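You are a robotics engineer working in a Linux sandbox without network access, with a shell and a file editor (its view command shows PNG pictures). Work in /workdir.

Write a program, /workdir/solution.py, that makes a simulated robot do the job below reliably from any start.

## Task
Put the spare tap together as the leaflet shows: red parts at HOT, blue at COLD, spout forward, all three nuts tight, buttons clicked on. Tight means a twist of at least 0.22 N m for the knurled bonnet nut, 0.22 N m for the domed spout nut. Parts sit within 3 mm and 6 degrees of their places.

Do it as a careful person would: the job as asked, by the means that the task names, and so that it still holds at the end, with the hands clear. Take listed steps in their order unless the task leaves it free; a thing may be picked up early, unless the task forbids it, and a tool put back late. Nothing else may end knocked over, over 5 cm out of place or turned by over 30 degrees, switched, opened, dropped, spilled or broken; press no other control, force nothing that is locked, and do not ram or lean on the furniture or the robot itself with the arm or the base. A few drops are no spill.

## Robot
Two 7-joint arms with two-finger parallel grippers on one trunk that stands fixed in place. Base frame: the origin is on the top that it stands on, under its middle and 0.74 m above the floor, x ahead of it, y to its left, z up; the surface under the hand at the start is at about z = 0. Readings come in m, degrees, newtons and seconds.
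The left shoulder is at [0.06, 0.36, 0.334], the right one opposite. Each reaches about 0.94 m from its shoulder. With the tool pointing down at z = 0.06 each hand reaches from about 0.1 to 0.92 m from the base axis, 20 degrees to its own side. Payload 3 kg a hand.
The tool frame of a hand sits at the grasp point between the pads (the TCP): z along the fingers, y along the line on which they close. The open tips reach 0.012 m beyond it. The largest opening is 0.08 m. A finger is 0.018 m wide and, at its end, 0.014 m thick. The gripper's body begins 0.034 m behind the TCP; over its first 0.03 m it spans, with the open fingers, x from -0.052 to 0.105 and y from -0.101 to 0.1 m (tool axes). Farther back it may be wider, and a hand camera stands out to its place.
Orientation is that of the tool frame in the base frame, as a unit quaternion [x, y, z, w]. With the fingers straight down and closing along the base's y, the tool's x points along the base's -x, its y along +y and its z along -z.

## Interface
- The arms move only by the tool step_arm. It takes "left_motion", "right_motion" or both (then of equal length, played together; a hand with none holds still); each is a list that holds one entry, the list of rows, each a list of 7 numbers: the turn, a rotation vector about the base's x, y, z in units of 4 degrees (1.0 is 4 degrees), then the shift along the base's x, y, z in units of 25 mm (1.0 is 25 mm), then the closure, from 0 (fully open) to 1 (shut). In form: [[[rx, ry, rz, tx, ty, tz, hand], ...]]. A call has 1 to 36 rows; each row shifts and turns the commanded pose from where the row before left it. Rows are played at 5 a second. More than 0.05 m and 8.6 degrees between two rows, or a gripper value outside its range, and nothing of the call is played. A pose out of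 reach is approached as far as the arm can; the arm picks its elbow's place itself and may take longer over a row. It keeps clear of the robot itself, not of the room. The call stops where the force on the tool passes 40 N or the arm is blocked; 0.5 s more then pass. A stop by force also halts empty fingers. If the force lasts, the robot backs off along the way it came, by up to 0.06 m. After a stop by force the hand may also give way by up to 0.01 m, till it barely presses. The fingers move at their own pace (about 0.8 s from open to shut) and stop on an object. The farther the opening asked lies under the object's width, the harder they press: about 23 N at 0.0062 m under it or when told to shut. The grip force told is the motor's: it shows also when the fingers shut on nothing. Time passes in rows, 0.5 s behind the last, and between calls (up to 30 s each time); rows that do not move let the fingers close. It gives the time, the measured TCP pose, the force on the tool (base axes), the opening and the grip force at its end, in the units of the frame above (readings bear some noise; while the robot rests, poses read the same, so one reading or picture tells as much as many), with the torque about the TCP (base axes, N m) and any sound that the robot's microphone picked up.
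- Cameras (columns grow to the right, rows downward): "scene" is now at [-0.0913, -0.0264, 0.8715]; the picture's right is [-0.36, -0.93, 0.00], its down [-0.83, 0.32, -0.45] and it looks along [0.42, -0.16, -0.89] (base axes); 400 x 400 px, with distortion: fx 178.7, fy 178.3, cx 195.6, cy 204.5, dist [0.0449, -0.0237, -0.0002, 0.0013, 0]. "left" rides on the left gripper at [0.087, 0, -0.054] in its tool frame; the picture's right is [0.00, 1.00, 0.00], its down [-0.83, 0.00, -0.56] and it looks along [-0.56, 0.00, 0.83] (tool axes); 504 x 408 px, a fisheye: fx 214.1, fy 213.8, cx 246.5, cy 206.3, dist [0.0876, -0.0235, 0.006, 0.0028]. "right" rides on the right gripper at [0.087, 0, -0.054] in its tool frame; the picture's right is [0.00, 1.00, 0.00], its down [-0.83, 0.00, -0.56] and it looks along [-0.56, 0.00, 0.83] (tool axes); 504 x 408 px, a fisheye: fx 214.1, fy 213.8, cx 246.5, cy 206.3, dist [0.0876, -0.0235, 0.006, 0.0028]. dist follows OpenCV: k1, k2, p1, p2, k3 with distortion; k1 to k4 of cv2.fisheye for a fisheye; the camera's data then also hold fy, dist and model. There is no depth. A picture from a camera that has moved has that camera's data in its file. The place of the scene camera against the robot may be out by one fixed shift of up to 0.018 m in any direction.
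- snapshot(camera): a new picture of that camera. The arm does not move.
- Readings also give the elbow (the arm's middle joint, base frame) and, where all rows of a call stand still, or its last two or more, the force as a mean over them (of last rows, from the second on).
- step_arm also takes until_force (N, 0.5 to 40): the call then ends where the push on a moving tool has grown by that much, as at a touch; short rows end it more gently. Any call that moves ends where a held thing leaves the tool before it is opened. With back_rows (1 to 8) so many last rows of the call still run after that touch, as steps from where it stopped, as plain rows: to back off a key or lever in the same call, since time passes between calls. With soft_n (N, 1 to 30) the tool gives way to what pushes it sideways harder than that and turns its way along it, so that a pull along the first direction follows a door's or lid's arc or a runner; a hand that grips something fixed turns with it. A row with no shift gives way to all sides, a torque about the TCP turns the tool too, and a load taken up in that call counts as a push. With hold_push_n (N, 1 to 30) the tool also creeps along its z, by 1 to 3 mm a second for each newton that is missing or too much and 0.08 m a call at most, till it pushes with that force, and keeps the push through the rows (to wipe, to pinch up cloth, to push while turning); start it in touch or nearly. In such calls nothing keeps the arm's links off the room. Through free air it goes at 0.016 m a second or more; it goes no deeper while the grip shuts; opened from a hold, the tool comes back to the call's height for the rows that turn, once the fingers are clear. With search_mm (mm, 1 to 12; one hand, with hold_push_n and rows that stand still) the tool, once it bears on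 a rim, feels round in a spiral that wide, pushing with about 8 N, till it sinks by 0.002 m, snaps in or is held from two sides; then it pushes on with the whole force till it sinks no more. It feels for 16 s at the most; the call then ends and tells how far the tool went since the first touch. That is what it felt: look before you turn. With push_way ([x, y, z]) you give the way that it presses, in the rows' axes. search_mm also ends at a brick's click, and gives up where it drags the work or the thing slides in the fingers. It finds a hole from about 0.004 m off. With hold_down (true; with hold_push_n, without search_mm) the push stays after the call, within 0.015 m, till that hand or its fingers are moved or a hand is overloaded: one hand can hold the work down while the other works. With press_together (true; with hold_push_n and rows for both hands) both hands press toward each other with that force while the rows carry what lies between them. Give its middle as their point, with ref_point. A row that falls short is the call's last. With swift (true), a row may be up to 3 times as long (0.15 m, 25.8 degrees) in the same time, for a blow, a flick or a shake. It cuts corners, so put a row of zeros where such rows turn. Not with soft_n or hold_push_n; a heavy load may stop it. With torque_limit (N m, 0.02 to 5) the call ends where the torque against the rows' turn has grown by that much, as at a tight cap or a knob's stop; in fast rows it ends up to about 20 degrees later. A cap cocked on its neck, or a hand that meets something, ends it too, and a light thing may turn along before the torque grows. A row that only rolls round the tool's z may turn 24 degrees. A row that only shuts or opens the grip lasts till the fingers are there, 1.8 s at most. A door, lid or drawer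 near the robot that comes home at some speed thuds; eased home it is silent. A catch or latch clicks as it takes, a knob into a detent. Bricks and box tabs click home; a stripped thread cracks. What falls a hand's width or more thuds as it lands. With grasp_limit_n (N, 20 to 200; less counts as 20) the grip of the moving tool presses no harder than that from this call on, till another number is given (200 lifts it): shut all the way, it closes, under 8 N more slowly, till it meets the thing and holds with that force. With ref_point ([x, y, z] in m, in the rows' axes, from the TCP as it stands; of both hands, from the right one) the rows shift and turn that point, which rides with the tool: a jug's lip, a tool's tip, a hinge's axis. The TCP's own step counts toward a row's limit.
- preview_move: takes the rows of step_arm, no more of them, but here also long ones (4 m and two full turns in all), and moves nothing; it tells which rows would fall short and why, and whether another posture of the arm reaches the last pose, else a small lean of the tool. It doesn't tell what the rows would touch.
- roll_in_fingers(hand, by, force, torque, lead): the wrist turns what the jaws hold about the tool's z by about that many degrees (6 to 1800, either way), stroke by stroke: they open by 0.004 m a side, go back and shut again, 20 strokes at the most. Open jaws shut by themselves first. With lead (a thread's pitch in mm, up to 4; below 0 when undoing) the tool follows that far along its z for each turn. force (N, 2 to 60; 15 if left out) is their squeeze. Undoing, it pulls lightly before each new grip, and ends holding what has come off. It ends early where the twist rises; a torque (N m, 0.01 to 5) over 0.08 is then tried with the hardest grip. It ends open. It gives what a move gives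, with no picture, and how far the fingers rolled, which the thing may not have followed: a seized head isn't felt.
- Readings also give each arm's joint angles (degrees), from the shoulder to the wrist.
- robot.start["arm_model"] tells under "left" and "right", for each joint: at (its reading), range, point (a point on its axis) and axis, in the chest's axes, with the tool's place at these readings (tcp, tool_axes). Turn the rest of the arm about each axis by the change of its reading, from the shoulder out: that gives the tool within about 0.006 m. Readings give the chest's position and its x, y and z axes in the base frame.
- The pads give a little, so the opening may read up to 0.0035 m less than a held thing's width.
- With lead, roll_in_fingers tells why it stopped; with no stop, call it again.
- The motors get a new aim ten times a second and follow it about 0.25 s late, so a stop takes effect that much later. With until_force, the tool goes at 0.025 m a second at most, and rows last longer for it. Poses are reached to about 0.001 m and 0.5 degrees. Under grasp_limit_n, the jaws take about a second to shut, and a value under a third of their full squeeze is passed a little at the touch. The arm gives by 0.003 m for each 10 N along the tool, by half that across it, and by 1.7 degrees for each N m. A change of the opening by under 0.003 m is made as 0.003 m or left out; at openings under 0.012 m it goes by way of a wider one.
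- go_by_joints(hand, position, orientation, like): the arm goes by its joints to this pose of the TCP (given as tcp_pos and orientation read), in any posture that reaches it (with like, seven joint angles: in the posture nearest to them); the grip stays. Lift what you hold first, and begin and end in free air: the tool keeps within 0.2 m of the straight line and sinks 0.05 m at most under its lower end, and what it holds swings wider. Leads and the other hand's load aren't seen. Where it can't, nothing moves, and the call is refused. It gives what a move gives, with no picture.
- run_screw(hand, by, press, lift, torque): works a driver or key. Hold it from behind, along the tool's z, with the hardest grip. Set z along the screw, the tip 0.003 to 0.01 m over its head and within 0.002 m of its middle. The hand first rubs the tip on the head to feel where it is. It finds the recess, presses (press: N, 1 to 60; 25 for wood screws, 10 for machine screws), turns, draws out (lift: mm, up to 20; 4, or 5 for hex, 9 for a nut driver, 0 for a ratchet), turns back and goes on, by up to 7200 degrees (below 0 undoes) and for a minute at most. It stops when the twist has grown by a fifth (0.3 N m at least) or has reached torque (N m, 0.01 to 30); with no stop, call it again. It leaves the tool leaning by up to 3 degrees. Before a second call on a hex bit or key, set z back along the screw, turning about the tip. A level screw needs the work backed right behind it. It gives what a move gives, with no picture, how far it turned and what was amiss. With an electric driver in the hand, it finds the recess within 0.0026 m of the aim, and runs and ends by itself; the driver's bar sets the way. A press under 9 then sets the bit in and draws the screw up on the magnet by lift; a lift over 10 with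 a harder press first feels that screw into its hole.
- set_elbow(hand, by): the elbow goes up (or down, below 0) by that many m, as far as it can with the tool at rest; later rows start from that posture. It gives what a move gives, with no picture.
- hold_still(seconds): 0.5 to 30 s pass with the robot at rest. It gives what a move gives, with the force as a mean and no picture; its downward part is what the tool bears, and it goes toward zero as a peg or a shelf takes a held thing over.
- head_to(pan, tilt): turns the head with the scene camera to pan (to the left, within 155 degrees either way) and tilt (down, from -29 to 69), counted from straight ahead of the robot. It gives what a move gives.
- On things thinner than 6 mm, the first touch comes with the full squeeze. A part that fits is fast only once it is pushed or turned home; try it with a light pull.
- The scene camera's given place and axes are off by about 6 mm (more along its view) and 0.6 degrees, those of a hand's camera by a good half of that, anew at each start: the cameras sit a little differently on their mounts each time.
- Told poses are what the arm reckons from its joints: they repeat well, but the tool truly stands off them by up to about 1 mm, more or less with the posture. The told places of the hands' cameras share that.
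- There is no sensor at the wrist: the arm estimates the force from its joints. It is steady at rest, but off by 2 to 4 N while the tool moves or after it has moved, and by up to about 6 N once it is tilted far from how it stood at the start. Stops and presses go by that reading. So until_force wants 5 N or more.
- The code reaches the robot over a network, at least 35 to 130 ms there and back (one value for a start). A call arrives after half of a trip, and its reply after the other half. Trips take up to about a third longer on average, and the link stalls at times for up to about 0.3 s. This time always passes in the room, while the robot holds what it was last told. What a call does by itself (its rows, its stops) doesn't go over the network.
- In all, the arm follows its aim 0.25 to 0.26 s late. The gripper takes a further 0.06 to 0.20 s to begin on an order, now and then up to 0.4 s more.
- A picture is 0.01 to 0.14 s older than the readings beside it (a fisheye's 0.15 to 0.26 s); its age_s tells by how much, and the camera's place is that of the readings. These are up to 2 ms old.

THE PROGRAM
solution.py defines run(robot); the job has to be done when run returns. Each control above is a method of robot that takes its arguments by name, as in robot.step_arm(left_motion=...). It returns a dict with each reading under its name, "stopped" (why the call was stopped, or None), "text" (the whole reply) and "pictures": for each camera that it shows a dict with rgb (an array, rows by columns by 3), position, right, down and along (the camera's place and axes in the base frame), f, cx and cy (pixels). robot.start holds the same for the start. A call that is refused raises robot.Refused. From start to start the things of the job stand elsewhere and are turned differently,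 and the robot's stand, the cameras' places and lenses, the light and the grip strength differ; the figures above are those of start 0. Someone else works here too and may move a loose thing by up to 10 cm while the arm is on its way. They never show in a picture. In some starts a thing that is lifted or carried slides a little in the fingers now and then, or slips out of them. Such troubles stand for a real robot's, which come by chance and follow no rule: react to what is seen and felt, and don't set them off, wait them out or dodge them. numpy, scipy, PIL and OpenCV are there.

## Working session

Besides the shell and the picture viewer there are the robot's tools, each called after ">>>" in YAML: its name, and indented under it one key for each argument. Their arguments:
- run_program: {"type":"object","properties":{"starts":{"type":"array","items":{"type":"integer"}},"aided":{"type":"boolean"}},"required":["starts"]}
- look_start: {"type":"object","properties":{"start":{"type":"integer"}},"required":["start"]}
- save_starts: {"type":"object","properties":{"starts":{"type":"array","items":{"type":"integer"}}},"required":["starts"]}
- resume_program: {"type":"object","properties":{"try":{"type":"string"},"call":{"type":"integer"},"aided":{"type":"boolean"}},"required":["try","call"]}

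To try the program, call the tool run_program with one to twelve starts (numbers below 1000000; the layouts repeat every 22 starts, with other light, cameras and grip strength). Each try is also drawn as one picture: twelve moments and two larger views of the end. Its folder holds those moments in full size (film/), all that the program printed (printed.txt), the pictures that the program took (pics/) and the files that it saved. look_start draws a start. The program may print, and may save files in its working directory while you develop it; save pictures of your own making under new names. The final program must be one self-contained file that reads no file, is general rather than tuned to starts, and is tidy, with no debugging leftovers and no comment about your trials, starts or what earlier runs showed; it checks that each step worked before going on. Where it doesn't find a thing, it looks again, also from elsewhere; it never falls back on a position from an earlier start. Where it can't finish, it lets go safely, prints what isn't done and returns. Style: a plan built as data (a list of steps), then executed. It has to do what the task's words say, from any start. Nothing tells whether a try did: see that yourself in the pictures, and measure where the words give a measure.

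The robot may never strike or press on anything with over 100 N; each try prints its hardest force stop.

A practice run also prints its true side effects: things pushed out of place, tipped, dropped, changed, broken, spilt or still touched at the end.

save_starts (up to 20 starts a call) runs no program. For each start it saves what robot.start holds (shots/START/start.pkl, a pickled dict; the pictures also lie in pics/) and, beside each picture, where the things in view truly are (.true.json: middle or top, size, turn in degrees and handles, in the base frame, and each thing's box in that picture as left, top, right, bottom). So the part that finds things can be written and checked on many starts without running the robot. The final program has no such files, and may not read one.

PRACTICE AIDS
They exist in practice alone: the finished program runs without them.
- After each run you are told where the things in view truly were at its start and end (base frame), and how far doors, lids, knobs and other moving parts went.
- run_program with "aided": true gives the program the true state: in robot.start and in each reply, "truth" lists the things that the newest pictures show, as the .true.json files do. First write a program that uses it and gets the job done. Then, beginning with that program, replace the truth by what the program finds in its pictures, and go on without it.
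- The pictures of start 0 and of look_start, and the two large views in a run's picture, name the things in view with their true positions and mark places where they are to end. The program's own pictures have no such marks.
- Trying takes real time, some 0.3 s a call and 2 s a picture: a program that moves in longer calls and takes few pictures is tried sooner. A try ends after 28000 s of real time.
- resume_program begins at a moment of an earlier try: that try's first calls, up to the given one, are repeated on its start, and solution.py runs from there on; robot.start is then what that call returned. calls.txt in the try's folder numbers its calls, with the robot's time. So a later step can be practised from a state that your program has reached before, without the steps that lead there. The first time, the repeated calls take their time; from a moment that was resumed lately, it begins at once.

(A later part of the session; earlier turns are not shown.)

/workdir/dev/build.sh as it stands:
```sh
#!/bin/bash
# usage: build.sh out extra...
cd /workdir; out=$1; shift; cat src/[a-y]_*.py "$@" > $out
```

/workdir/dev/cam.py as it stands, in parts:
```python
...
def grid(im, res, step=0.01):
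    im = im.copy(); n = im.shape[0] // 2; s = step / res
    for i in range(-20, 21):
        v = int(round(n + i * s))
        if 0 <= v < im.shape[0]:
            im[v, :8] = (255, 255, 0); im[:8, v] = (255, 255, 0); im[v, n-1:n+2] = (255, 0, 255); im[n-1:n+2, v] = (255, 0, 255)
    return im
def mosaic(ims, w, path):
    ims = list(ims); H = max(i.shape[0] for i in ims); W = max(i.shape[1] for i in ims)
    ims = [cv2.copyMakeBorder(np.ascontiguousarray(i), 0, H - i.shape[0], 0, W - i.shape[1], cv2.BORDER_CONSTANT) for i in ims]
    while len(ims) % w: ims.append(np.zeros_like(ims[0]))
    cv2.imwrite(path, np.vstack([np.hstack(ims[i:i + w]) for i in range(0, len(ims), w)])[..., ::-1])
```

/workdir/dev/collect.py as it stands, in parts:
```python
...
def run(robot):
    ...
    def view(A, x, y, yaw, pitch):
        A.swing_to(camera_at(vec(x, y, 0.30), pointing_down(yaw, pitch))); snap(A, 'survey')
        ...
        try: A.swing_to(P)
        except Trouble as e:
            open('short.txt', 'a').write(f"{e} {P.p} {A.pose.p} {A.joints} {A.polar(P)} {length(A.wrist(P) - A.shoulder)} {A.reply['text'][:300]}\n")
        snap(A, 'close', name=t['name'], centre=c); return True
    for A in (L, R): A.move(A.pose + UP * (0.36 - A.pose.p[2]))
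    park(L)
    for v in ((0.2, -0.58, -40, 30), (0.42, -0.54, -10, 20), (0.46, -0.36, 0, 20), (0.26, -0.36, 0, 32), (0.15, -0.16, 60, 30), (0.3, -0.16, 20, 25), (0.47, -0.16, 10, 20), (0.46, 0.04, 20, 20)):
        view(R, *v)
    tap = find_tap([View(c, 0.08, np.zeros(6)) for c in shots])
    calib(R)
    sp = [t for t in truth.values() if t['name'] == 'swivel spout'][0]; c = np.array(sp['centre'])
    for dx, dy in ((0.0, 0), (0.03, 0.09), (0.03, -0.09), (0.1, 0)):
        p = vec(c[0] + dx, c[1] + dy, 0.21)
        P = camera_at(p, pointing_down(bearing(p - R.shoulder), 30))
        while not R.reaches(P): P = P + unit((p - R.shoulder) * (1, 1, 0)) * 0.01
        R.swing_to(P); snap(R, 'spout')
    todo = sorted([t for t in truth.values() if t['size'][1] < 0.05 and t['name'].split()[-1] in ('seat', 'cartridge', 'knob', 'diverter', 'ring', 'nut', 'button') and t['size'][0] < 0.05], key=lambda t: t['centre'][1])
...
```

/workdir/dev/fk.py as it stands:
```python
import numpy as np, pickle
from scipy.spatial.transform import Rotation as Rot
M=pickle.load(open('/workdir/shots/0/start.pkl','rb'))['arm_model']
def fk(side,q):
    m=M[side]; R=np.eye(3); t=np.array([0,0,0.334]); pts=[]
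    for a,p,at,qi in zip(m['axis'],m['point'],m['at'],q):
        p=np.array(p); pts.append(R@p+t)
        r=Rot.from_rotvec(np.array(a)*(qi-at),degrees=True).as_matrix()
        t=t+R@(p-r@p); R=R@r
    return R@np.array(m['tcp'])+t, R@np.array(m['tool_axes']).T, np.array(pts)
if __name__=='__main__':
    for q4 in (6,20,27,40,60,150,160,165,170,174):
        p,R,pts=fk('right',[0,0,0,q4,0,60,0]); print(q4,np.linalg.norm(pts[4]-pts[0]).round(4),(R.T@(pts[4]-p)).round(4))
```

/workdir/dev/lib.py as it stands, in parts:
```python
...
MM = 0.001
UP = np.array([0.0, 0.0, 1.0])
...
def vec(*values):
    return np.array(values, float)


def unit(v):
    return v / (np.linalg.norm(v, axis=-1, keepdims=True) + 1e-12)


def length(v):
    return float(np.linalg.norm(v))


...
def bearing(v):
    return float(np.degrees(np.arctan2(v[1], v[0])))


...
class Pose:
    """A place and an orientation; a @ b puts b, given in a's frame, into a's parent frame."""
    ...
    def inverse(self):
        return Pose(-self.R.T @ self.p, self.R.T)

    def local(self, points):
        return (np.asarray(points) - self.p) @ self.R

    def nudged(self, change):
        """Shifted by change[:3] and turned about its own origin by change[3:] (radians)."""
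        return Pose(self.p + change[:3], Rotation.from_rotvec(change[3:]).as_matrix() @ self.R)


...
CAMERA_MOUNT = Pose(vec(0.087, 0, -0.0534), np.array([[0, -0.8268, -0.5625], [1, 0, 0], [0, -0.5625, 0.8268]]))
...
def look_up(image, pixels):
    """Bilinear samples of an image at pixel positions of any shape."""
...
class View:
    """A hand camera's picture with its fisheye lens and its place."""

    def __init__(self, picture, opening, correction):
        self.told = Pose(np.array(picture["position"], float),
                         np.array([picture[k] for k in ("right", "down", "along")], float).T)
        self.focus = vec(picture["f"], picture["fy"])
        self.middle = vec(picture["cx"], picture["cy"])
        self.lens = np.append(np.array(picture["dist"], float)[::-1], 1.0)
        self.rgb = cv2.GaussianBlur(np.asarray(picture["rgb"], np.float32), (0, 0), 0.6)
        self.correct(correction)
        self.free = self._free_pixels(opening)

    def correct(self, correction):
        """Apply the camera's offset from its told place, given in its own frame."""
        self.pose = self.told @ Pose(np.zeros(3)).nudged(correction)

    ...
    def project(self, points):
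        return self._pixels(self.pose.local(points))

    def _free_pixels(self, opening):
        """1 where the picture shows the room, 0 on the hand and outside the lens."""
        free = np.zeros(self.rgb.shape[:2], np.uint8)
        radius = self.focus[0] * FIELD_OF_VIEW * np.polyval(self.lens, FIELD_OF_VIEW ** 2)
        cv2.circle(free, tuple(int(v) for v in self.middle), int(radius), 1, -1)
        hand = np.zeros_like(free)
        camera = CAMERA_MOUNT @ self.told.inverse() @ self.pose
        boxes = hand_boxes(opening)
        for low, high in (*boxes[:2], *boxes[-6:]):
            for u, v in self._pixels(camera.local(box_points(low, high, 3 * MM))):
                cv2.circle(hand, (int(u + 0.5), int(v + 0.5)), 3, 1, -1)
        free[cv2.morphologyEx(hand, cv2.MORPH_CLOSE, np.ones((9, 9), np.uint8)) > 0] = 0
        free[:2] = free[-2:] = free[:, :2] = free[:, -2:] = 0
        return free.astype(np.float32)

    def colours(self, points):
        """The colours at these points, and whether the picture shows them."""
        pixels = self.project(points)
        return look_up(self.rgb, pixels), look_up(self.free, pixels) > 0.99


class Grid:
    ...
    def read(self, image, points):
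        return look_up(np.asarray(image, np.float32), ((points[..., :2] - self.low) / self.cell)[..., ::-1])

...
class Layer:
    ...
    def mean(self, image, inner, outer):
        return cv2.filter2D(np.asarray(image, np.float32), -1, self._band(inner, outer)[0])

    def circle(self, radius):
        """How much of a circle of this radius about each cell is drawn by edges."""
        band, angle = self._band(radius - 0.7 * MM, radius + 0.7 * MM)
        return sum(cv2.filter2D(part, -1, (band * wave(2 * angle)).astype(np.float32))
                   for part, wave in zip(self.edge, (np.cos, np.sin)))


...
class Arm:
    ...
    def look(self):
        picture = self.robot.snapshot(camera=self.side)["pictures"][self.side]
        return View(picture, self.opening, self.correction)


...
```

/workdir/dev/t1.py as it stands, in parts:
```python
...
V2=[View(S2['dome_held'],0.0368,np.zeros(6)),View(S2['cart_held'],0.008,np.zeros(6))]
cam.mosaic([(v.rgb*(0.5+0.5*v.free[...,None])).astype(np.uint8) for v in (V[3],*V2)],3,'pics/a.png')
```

```bash
cd /workdir
cat > src/b_wfit.py <<'EOF'
# ---------------------------------------------------------------- shapes and their outlines

class Shape:
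    """A rigid thing made of round pieces, each (one end, other end, radius), with rims of holes."""

    def __init__(self, pieces, holes=()):
        self.pieces = [(vec(*a) * MM, vec(*b) * MM, r * MM) for a, b, r in pieces]
        self.holes = [(vec(*centre) * MM, r * MM) for centre, r in holes]

    @classmethod
    def turned(cls, steps, holes=()):
        """A part turned about z: steps are (low, high, radius) and holes (height, radius), in mm."""
        return cls([((0, 0, low), (0, 0, high), r) for low, high, r in steps], [((0, 0, z), r) for z, r in holes])

    def hides(self, eye, points, grow=-0.3 * MM, beyond=1.0):
        """Whether the line of sight from the eye to each point passes through the shape."""
        hidden = np.zeros(len(points), bool)
        sight = points - eye
        for a, b, radius in self.pieces:
            axis = unit(b - a)
            along, start = sight @ axis + 1e-12, (eye - a) @ axis
            across, offset = sight - np.outer(along, axis), eye - a - start * axis
            square = (across * across).sum(1) + 1e-12
            middle = -(across @ offset) / square
            spread = middle ** 2 - (offset @ offset - (radius + grow) ** 2) / square
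            half = np.sqrt(np.maximum(spread, 0))
            ends = np.sort([(-grow - start) / along, (length(b - a) + grow - start) / along], axis=0)
            hidden |= (spread > 0) & (np.maximum(middle - half, ends[0]) < np.minimum(np.minimum(middle + half, ends[1]), beyond))
        return hidden

    def outline(self, eye, spacing=1.5 * MM, creases=True):
        """Visible edge points as seen from the eye (own frame), with their outward normals."""
        points, normals, is_hole = [], [], []

        def rim(centre, axis, radius, outward, hole):
            u = unit(np.cross(axis, vec(0.3, 0.5, 0.8)))
            angles = np.linspace(0, 2 * np.pi, max(12, int(2 * np.pi * radius / spacing)), endpoint=False)
            radial = np.outer(np.cos(angles), u) + np.outer(np.sin(angles), np.cross(axis, u))
            normal = unit(np.cross(np.cross(axis, radial), centre + radius * radial - eye))
            points.append(centre + radius * radial)
            normals.append(normal * np.sign((normal * (radial + outward)).sum(1, keepdims=True)))
            is_hole.append(np.full(len(angles), hole))

        for a, b, radius in self.pieces:
            axis = unit(b - a)
            rim(a, axis, radius, -axis, False)
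            rim(b, axis, radius, axis, False)
            toward = eye - a - (eye - a) @ axis * axis
            if length(toward) > 1.2 * radius:
                cosine = radius / length(toward)
                steps = np.linspace(0, 1, int(length(b - a) / spacing) + 2)[1:-1, None]
                for side in (1, -1):
                    normal = cosine * unit(toward) + side * np.sqrt(1 - cosine ** 2) * np.cross(axis, unit(toward))
                    points.append(a + steps * (b - a) + radius * normal)
                    normals.append(np.tile(normal, (len(steps), 1)))
                    is_hole.append(np.zeros(len(steps), bool))
        for centre, radius in self.holes:
            rim(centre, UP, radius, 0, True)
        points, normals, is_hole = map(np.concatenate, (points, normals, is_hole))
        keep = ~self.hides(eye, points)
        if not creases:
            keep &= is_hole | ~self.hides(eye, points + 0.6 * MM * normals, 0, 9.0)
        return points[keep], normals[keep]


@dataclass
class Edges:
    """Outline points of a shape and where one view shows edges for them."""
    view: View
    points: np.ndarray
    normals: np.ndarray
    found: np.ndarray
    weights: np.ndarray

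    def misses(self, pose):
        """Distances in pixels between the outline at this pose and the edges."""
        return ((self.view.project(pose @ self.points) - self.found) * self.normals).sum(1)


def find_edges(view, shape, pose, reach, creases=True, spacing=1.5 * MM, tone=None):
    """The strongest edge within reach (pixels) across each visible outline point."""
    points, outward = shape.outline(pose.local(view.pose.p), spacing, creases)
    pixels = view.project(pose @ points)
    along = np.cross(outward, unit(points - pose.local(view.pose.p)))
    tangents = unit(view.project(pose @ (points + 0.2 * MM * along)) - pixels)
    normals = tangents[:, ::-1] * (1, -1)
    normals *= np.sign(((view.project(pose @ (points + 0.2 * MM * outward)) - pixels) * normals).sum(1))[:, None]
    offsets = np.arange(-reach - 1, reach + 1.01, 0.5)
    line = pixels[:, None] + offsets[:, None] * normals[:, None]
    shown = look_up(view.free, line).min(1) > 0.99
    profile = sum(look_up(view.rgb, line + side * tangents[:, None]) for side in (-1, 0, 1)) / 3
    if tone is None:
        slope = np.linalg.norm(profile[:, 2:] - profile[:, :-2], axis=-1)
    else:
        slope = np.maximum(tone(profile[:, :-2]) - tone(profile[:, 2:]), 0)
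    offsets = offsets[1:-1]
    peak = (slope * np.exp(-0.5 * (offsets / reach) ** 2))[:, 1:-1].argmax(1) + 1
    before, top, after = (slope[np.arange(len(peak)), peak + k] for k in (-1, 0, 1))
    shift = offsets[peak] + 0.5 * np.clip(0.5 * (after - before) / np.maximum(2 * top - before - after, 1e-3), -1, 1)
    weights = top / (top + 12) * (top >= np.maximum(before, after))
    return Edges(view, *(a[shown] for a in (points, normals, pixels + shift[:, None] * normals, weights)))


def robust_fit(misses, weights, spread, tolerance):
    """Parameters, each expected within its spread of zero, that make the misses small."""
    spread = np.asarray(spread, float)
    x = np.zeros(len(spread))
    base = misses(x)
    slopes = np.stack([(misses(spread * unit_step * 0.01) - base) / 0.01 for unit_step in np.eye(len(spread))], 1)
    for _ in range(8):
        trust = weights / (1 + ((base + slopes @ x) / tolerance) ** 2) / tolerance ** 2
        x = -np.linalg.solve(slopes.T @ (slopes * trust[:, None]) + np.eye(len(x)), slopes.T @ (trust * base))
    return x * spread


def fit_pose(views, shape, pose, spread, reaches=(4, 2.5, 1.5, 1.5), **options):
    """Draw the shape's outline onto the edges of the views; gives the pose and the share that fits."""
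    for reach in reaches:
        edges = [find_edges(view, shape, pose, reach, **options) for view in views]
        weights = np.concatenate([e.weights for e in edges])
        if len(weights) < 12:
            return pose, 0.0

        def misses(change):
            return np.concatenate([e.misses(pose.nudged(change)) for e in edges])
        change = robust_fit(misses, weights, spread, reach / 3)
        share = float(np.mean(weights * (np.abs(misses(change)) < 0.8)))
        pose = pose.nudged(change)
    return pose, share


EOF
dev/build.sh dev/lib.py
cat > dev/data.py <<'EOF'
import sys; sys.path.insert(0,'/workdir/dev')
from lib import *; import pickle, glob, time, cam, re
np.set_printoptions(precision=2,suppress=True,linewidth=200)
def load():
    D={}
    for f in sorted(glob.glob('/workdir/runs/*/data.pkl')):
        D[int(re.search(r'start(\d+)',f).group(1))]=pickle.load(open(f,'rb'))
    return dict(sorted(D.items()))
def draw(view,shape,pose,half=60,scale=4,**kw):
    c=view.project(pose@np.mean([(a+b)/2 for a,b,r in shape.pieces],0))
    M=np.array([[scale,0,(half-c[0])*scale],[0,scale,(half-c[1])*scale]],float)
    im=cv2.warpAffine(view.rgb,M,(2*half*scale,2*half*scale),flags=cv2.INTER_CUBIC).clip(0,255).astype(np.uint8)
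    P,_=shape.outline(pose.local(view.pose.p),**kw)
    for u,v in (view.project(pose@P)-c+half)*scale:
        cv2.circle(im,(int(u*16),int(v*16)),12,(255,0,255),-1,cv2.LINE_AA,4)
    return im[::-1,::-1].copy()
EOF
cat > dev/t2.py <<'EOF'
from data import *
D=load()
def yellow(c): return (c[...,0]+c[...,1])/2-c[...,2]
def shape(g):
    h,zv,zp,zd,r,rp=g
    return Shape([((0,h,zd),(0,h,zv),r),((0,-h,zd),(0,-h,zv),r),((0,0,zd),(0,0,zp),rp)])
g0=np.array([101.6,57,98,42,13,13.])
def calib(shots,tap,g,mode,tone):
    V=[]
    for c in shots:
        v=View(c,0.08,np.zeros(6))
        if mode=='tcp': v.told=Pose(c['p']+v.told.R@CAMERA_MOUNT.R.T@CAMERA_MOUNT.p, v.told.R)
        V.append(v)
    cor=np.zeros(6); S=shape(g)
    for reach in (8,5,3,2,1.5,1.5):
        for v in V: v.correct(cor)
        E=[find_edges(v,S,tap,reach,creases=False,tone=tone) for v in V]
        w=np.concatenate([e.weights for e in E])
        def mis(x):
            for v in V: v.correct(cor+x[:6])
            return np.concatenate([e.misses(tap.nudged(x[6:])) for e in E])
        x=robust_fit(mis,w,[.005]*3+[.01]*3+[.005,.005,1e-6,1e-6,1e-6,.02],reach/4)
        m=mis(x); cor=cor+x[:6]; tap=tap.nudged(x[6:])
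    return cor,tap,np.sqrt((w*np.minimum(m*m,1)).sum()/w.sum()),V,E
if __name__=='__main__':
  for s,d in D.items():
    for side in ('right','left'):
        sh=[c for c in d['shots'] if c['tag']=='calib' and c['side']==side]
        o=[]
        for mode in ('cam','tcp'):
            cor,tap,r,V,E=calib(sh,Pose(*d['tap']),g0,mode,yellow)
            o.append(f"{cor[:3]*1000} {np.degrees(cor[3:])} tap {tap.p[:2]*1000} {bearing(tap.R[:,0]):.2f} rms {r:.3f}")
        print(s,side,o[0],'|',o[1][o[1].index('tap'):])
  cam.mosaic([draw(v,shape(g0),tap,130,2,creases=False) for v in V[:3]],3,'pics/a.png')
EOF
cd /workdir; python3 dev/t2.py
```

```text
1 right [ 0.93 -2.82 -1.37] [ 0.1   0.22 -0.03] tap [ 439.57 -199.74] -0.18 rms 0.331 | tap [ 439.84 -199.76] -0.12 rms 0.315
1 left [-1.39 -1.26 -1.18] [-0.01  0.21 -0.15] tap [ 441.22 -199.96] 0.43 rms 0.346 | tap [ 440.22 -199.49] 0.17 rms 0.344
3 right [ 2.18 -1.    4.85] [ 0.21  0.07 -0.  ] tap [ 440.07 -199.74] -0.46 rms 0.333 | tap [ 440.21 -200.26] -0.52 rms 0.343
3 left [-6.4   2.39  2.52] [ 0.04 -0.01  0.27] tap [ 440.86 -202.02] -0.15 rms 0.366 | tap [ 440.29 -200.73] -0.12 rms 0.355
4 right [-1.55 -3.9  14.75] [0.07 0.53 0.07] tap [ 440.47 -149.5 ] 0.36 rms 0.339 | tap [ 440.49 -149.7 ] 0.31 rms 0.352
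4 left [-1.62 -5.    4.84] [ 0.01  0.08 -0.02] tap [ 439.8  -151.67] 0.16 rms 0.354 | tap [ 440.   -150.58] 0.35 rms 0.352
7 right [ 3.38 -1.02  8.73] [-0.2  -0.05 -0.21] tap [ 438.28 -201.18] 0.17 rms 0.379 | tap [ 438.47 -200.67] 0.20 rms 0.400
7 left [ 2.2  -0.45  6.3 ] [ 0.32  0.32 -0.05] tap [ 439.39 -199.23] 0.21 rms 0.349 | tap [ 438.9  -200.45] 0.06 rms 0.350
8 right [ 1.24 -0.19  4.3 ] [ 0.36  0.02 -0.24] tap [ 440.22 -150.56] -0.30 rms 0.320 | tap [ 440.02 -150.29] -0.33 rms 0.333
8 left [ 1.44 -2.18  8.72] [ 0.02  0.2  -0.05] tap [ 439.12 -148.94] 0.02 rms 0.373 | tap [ 440.   -149.92] -0.04 rms 0.359
10 right [-1.76  1.67  4.83] [0.09 0.2  0.04] tap [ 439.58 -199.71] -0.27 rms 0.318 | tap [ 439.58 -200.17] -0.02 rms 0.310
10 left [-0.42 -1.59  5.79] [0.31 0.27 0.27] tap [ 439.19 -201.53] 0.20 rms 0.359 | tap [ 439.61 -200.33] -0.09 rms 0.339
11 right [-1.31  0.54 -2.88] [0.49 0.31 0.35] tap [ 439.86 -399.77] 0.02 rms 0.292 | tap [ 439.34 -399.69] -0.01 rms 0.294
11 left [ 0.98 -0.93  5.79] [ 0.44  0.15 -0.07] tap [ 439.21 -398.89] 0.04 rms 0.376 | tap [ 439.94 -399.79] -0.40 rms 0.375
13 right [0.69 0.88 5.26] [-0.18  0.07  0.15] tap [ 440.5  -199.87] 0.03 rms 0.338 | tap [ 440.05 -200.04] -0.07 rms 0.345
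13 left [-0.01  1.76  0.54] [0.39 0.1  0.26] tap [ 438.4  -200.55] -0.09 rms 0.383 | tap [ 439.45 -199.91] -0.05 rms 0.351
17 right [-3.58 -2.26  1.47] [ 0.45 -0.24 -0.03] tap [ 390.3 -149.7] -0.05 rms 0.340 | tap [ 389.83 -149.55] -0.15 rms 0.346
17 left [0.68 0.81 6.66] [0.42 0.05 0.15] tap [ 388.47 -148.56] 0.33 rms 0.336 | tap [ 389.73 -148.96] 0.29 rms 0.331
```

View /workdir/pics/a.png

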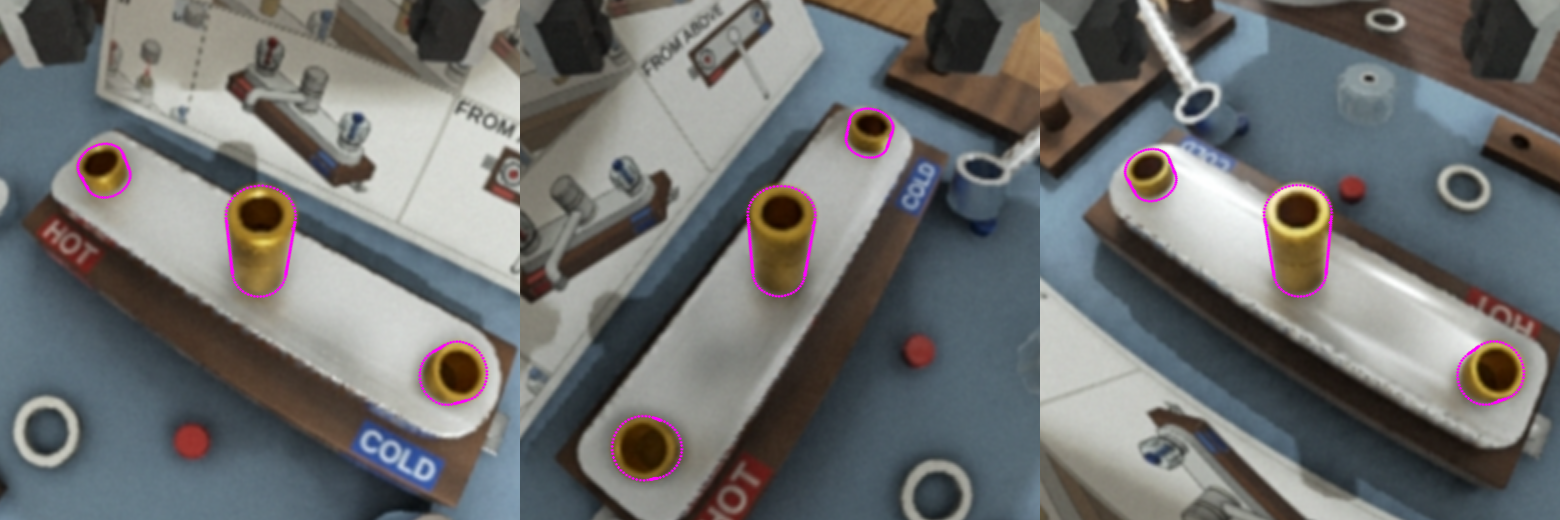

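```bash
cd /workdir; cat > dev/t3.py <<'EOF'
from data import *
D=load()
def yellow(c): return (c[...,0]+c[...,1])/2-c[...,2]
def shape(g):
    h,zv,zp,zd,r,rp=g
    return Shape([((0,h,zd),(0,h,zv),r),((0,-h,zd),(0,-h,zv),r),((0,0,zd),(0,0,zp),rp)])
def calib(shots,tap,g,mode,tone,free):
    V=[]
    for c in shots:
        v=View(c,0.08,np.zeros(6))
        if mode=='tcp': v.told=Pose(c['p']+v.told.R@CAMERA_MOUNT.R.T@CAMERA_MOUNT.p, v.told.R)
        if mode=='quat': v.told=Pose(c['p'],c['R'])@CAMERA_MOUNT
        V.append(v)
    cor=np.zeros(6); g=g.copy()
    for reach in (8,5,3,2,1.5,1.5,1.5):
        S=shape(g)
        for v in V: v.correct(cor)
        E=[find_edges(v,S,tap,reach,creases=False,tone=tone) for v in V]
        E=[e for e in E if len(e.points)>20]
        w=np.concatenate([e.weights for e in E])
        def mis(x):
            for v in V: v.correct(cor+x[:6])
            o=[]
            for e in E:
                P=e.points.copy(); post=abs(P[:,1])<0.05; d=x[12:]*MM
                cy=np.where(post,0,np.sign(P[:,1])*g[0]*MM); rad=unit(P*(1,1,0)-np.outer(cy,(0,1,0)))
                top=np.where(post,g[2],g[1])*MM; f=(P[:,2]-g[3]*MM)/(top-g[3]*MM)
                P[:,1]+=np.where(post,0,np.sign(cy)*d[0]); P[:,2]+=f*np.where(post,d[2],d[1])+(1-f)*d[3]; P+=rad*np.where(post,d[5],d[4])[:,None]
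                o.append(((e.view.project(tap.nudged(x[6:12])@P)-e.found)*e.normals).sum(1))
            return np.concatenate(o)
        x=robust_fit(mis,w,[.005]*3+[.01]*3+[.005,.005,1e-6,1e-6,1e-6,.02]+[2 if free and reach<4 else 1e-6]*6,reach/4)
        m=mis(x); cor=cor+x[:6]; tap=tap.nudged(x[6:12]); g+=x[12:]
    return cor,tap,np.sqrt((w*np.minimum(m*m,1)).sum()/w.sum()),g
g0=np.array([101.6,57,98,42,13,13.])
if __name__=='__main__':
  for mode in ('cam','tcp','quat'):
    G=[];Rr=[];TT=[]
    for s,d in D.items():
        sh=[c for c in d['shots'] if c['tag'] in('calib','survey','close') and c['side']=='right' and length(c['position'][:2]-d['tap'][0][:2])<0.2]
        cor,tap,r,g=calib(sh,Pose(*d['tap']),g0,mode,yellow,True); G.append(g); Rr.append(r); TT.append(tap.p[:2]*1000-np.round(tap.p[:2]*100)*10)
        if mode=='quat': print(s,len(sh),f"{cor[:3]*1000} {np.degrees(cor[3:])} tap {tap.p[:2]*1000} {bearing(tap.R[:,0]):.2f} rms {r:.3f}",g)
    print(mode,np.mean(G,0),np.std(G,0),np.mean(Rr),np.mean(TT,0),np.std(TT,0))
EOF
python3 dev/t3.py
```

```text
cam [101.99  61.27 103.02  48.71  12.71  12.36] [0.14 0.39 0.39 3.57 0.06 0.05] 0.29002545561825555 [-0.15  0.04] [0.62 0.48]
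tcp [101.93  61.27 103.03  48.33  12.71  12.35] [0.13 0.34 0.4  3.29 0.07 0.05] 0.2840301265371615 [-0.27 -0.01] [0.52 0.32]
1 12 [ 1.22 -0.84 -4.76] [-0.01  0.17 -0.33] tap [ 439.89 -199.78] 0.01 rms 0.288 [102.    61.24 102.87  49.88  12.7   12.32]
3 12 [2.33 0.51 1.69] [-0.09  0.13 -0.42] tap [ 440.05 -200.19] -0.09 rms 0.293 [101.88  61.31 103.28  49.99  12.67  12.39]
4 9 [-0.66 -1.98 10.44] [-0.24  0.29  0.21] tap [ 440.54 -149.25] 0.07 rms 0.300 [102.13  61.85 103.41  40.15  12.69  12.31]
7 13 [ 2.85 -0.77  5.86] [-0.78 -0.01  0.08] tap [ 438.51 -200.7 ] -0.09 rms 0.361 [101.7   61.1  102.74  44.51  12.69  12.34]
8 10 [1.35 1.29 0.66] [ 0.07  0.08 -0.47] tap [ 440.02 -150.39] -0.10 rms 0.295 [101.98  61.44 103.17  50.09  12.63  12.27]
10 13 [-1.42  2.83  1.45] [-0.22  0.19 -0.22] tap [ 439.72 -200.29] -0.06 rms 0.281 [102.02  61.13 102.71  49.51  12.64  12.35]
11 11 [-0.58  1.64 -6.29] [0.15 0.05 0.49] tap [ 439.36 -399.8 ] -0.15 rms 0.308 [101.78  61.33 103.15  50.52  12.83  12.34]
13 9 [1.31 2.89 1.96] [-0.29 -0.08  0.17] tap [ 439.77 -199.92] -0.02 rms 0.266 [101.96  61.08 102.82  49.63  12.81  12.44]
17 11 [-3.25 -0.34 -1.94] [ 0.3  -0.26 -0.18] tap [ 389.87 -149.82] -0.02 rms 0.235 [102.06  60.96 102.79  49.51  12.7   12.37]
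quat [101.94  61.27 102.99  48.2   12.71  12.35] [0.13 0.25 0.25 3.31 0.07 0.05] 0.29166909873052954 [-0.25 -0.02] [0.53 0.4 ]
```

```bash
cd /workdir; python3 - <<'EOF'
s=open('src/b_view.py').read()
s=s.replace('''    def __init__(self, picture, opening, correction):
        self.told = Pose(np.array(picture["position"], float),
                         np.array([picture[k] for k in ("right", "down", "along")], float).T)
''','''    def __init__(self, picture, tool_place, opening, correction):
        axes = np.array([picture[k] for k in ("right", "down", "along")], float).T
        self.tool = Pose(tool_place, axes @ CAMERA_MOUNT.R.T)
        self.told = self.tool @ CAMERA_MOUNT
''').replace('camera = CAMERA_MOUNT @ self.told.inverse() @ self.pose','camera = self.tool.inverse() @ self.pose')
open('src/b_view.py','w').write(s)
s=open('src/g_arm.py').read()
s=s.replace('View(picture, self.opening, self.correction)','View(picture, self.pose.p, self.opening, self.correction)')
open('src/g_arm.py','w').write(s)
s=open('dev/collect.py').read()
s=s.replace('View(c, 0.08,','View(c, c["p"], 0.08,')
open('dev/collect.py','w').write(s)
s=open('dev/t3.py').read()
s=s.replace("View(c,0.08,","View(c,c['p'],0.08,").replace("g0=np.array([101.6,57,98,42,13,13.])","g0=np.array([102,61.3,103,50,12.7,12.35])").replace("('cam','tcp','quat')","('x',)").replace("if mode=='quat': print","if 1: print")
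open('dev/t3.py','w').write(s)
EOF
dev/build.sh dev/lib.py; python3 dev/t3.py; cat > dev/t4.py <<'EOF'
from data import *
from t3 import shape,g0
def old(c,cor,op=0.08):
    axes=np.array([c[k] for k in ("right","down","along")]).T
    return View(c,c['position']-axes@CAMERA_MOUNT.R.T@CAMERA_MOUNT.p,op,cor)
cor=np.r_[np.array([1.22,-0.84,-4.76])*MM,np.radians([-0.01,0.17,-0.33])]
if __name__=='__main__':
    S=pickle.load(open('runs/004_start1/shots.pkl','rb'))
    ims=[]
    def side(v,P,half,res,far=0):
        d=unit((P-v.pose.p)*(1,1,0)); r=np.cross(d,UP); g=np.arange(-half,half,res)
        im=v.colours(P+g[None,:,None]*r-g[:,None,None]*UP+far*d)[0].astype(np.uint8)
        return cam.grid(im,res,0.005)
    for k,P in (('hot2',(0.44,-0.098,0.055)),('mid2',(0.44,-0.2,0.08))):
        v=old(S[k],cor)
        ims.append(side(v,np.array(P),0.04,0.000125,-0.0125))
    v=old(S['hot2'],cor); ims.append(side(v,np.array((0.44,-0.098,0.03)),0.04,0.000125,-0.03))
    cam.mosaic(ims,3,'pics/a.png')
EOF
python3 dev/t4.py
```

```text
1 12 [ 1.35 -0.98 -4.42] [-0.01  0.16 -0.3 ] tap [ 439.84 -199.79] -0.01 rms 0.285 [101.99  60.87 102.57  49.66  12.7   12.31]
3 12 [2.38 0.82 1.14] [-0.06  0.1  -0.37] tap [ 440.08 -200.19] -0.10 rms 0.265 [101.84  61.92 103.86  50.77  12.67  12.37]
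4 9 [-1.22 -2.49 10.43] [-0.33  0.46  0.17] tap [ 440.48 -149.53] 0.16 rms 0.296 [102.29  61.57 103.19  50.42  12.68  12.38]
7 13 [ 2.88 -0.5   5.53] [-0.78  0.    0.05] tap [ 438.54 -200.63] -0.10 rms 0.351 [101.79  61.75 103.12  50.48  12.62  12.35]
8 10 [1.46 1.33 0.48] [ 0.01  0.04 -0.53] tap [ 440.01 -150.31] -0.06 rms 0.286 [101.93  61.72 103.62  50.58  12.63  12.25]
10 13 [-1.04  2.97  1.63] [-0.21  0.09 -0.22] tap [ 439.54 -200.17] -0.07 rms 0.285 [101.96  61.08 102.87  49.66  12.65  12.33]
11 11 [-0.73  1.51 -6.59] [0.06 0.1  0.46] tap [ 439.44 -399.85] -0.17 rms 0.294 [101.8   61.71 103.39  50.88  12.84  12.35]
13 9 [1.2  3.15 2.27] [-0.18 -0.05  0.12] tap [ 439.97 -199.98] -0.01 rms 0.251 [101.89  60.82 102.61  49.6   12.8   12.43]
17 11 [-2.99 -0.28 -1.99] [ 0.31 -0.32 -0.13] tap [ 389.77 -149.63] -0.01 rms 0.233 [102.09  60.92 102.72  49.53  12.71  12.38]
x [101.95  61.37 103.11  50.18  12.7   12.35] [0.15 0.42 0.43 0.52 0.07 0.05] 0.2829601401506705 [-0.26 -0.01] [0.51 0.33]
```

View /workdir/pics/a.png

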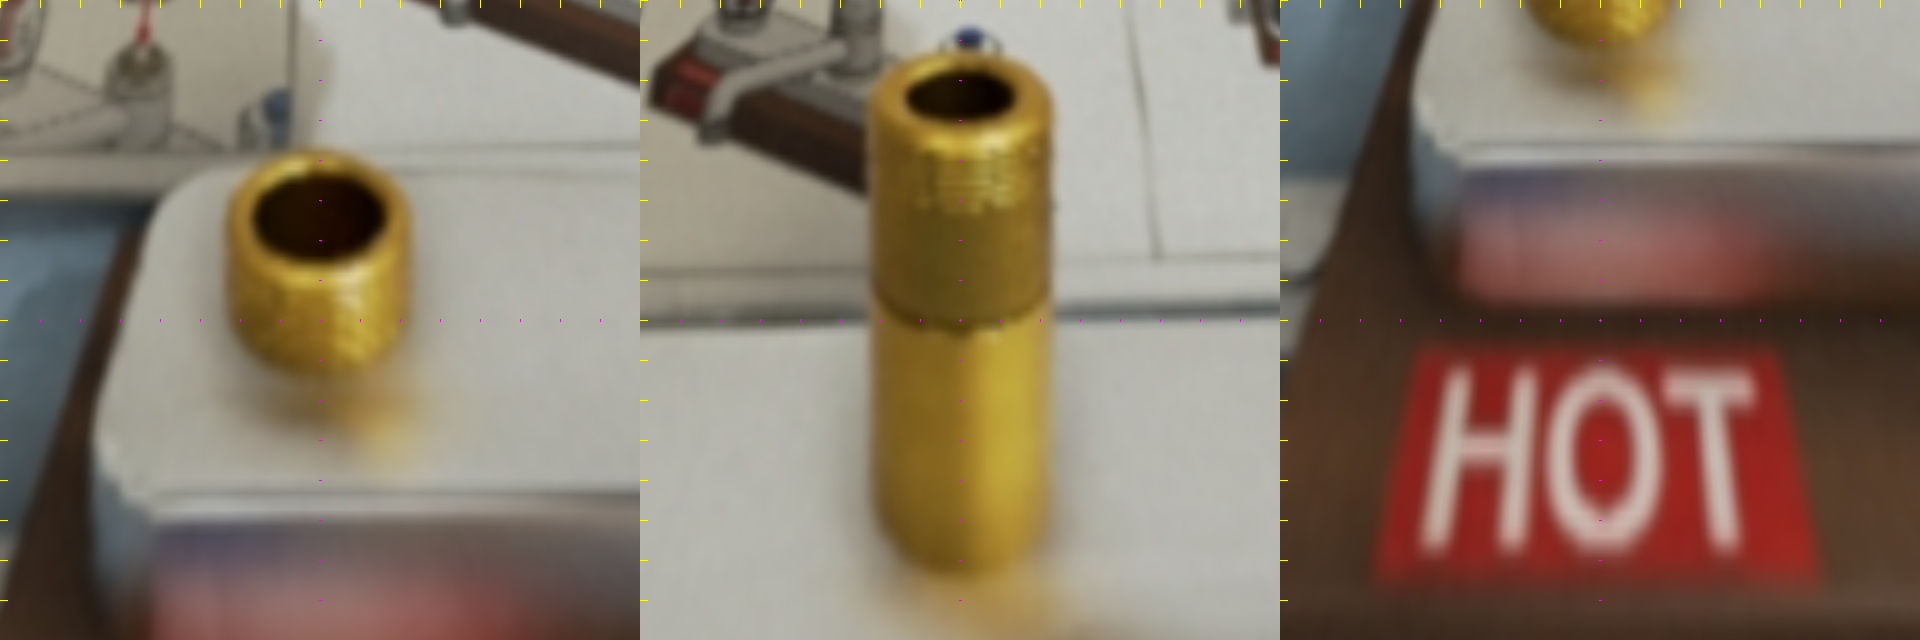

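```bash
cd /workdir; cat > dev/t5.py <<'EOF'
from data import *
from t4 import old,cor
S=pickle.load(open('runs/005_start1/shots.pkl','rb'))
SH=dict(cart=Shape.turned([(0,12,8.5),(12,15,12),(15,18,6),(18,60,4.7)]),div=Shape.turned([(0,22,7.3),(22,34,4.3)]),seat=Shape.turned([(0,12,8.8)],[(12,4)]),
 button=Shape.turned([(0,10,9)]),ring=Shape.turned([(0,8,19)],[(8,13)]),dome=Shape.turned([(0,22,19),(22,26,17.5)]),knob=Shape.turned([(0,26,21),(26,32,19)],[(32,4.6)]),nut=Shape.turned([(0,13,17.5),(13,16,16.7)],[(16,7)]))
ims=[]
for nm,sh in SH.items():
    V=[old(S[nm+k],cor,0.08) for k in ('_top','_over')]
    c=S[nm+'_top']['c']; P=Pose(c*(1,1,0))
    P,share=fit_pose(V,sh,P,[.003,.003,1e-6,1e-6,1e-6,1e-6])
    print(nm,(P.p-c*(1,1,0))*1000,share)
    h=60 if nm in('cart','knob') else 40
    ims+= [draw(V[1],sh,P,h,480//(2*h),spacing=2.5*MM)]
cam.mosaic(ims,4,'pics/a.png')
EOF
python3 dev/t5.py
```

```text
cart [-0.02  0.18  0.  ] 0.2532323896884918
div [-0.56  0.41 -0.  ] 0.320712685585022
seat [-0.15  0.44 -0.  ] 0.5313041806221008
button [ 0.88  0.07 -0.  ] 0.21198046207427979
ring [ 0.07 -0.11 -0.  ] 0.5638787150382996
dome [0.91 0.77 0.  ] 0.18295082449913025
knob [0.8  0.36 0.  ] 0.192731574177742
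nut [0.53 0.23 0.  ] 0.3235650956630707
```

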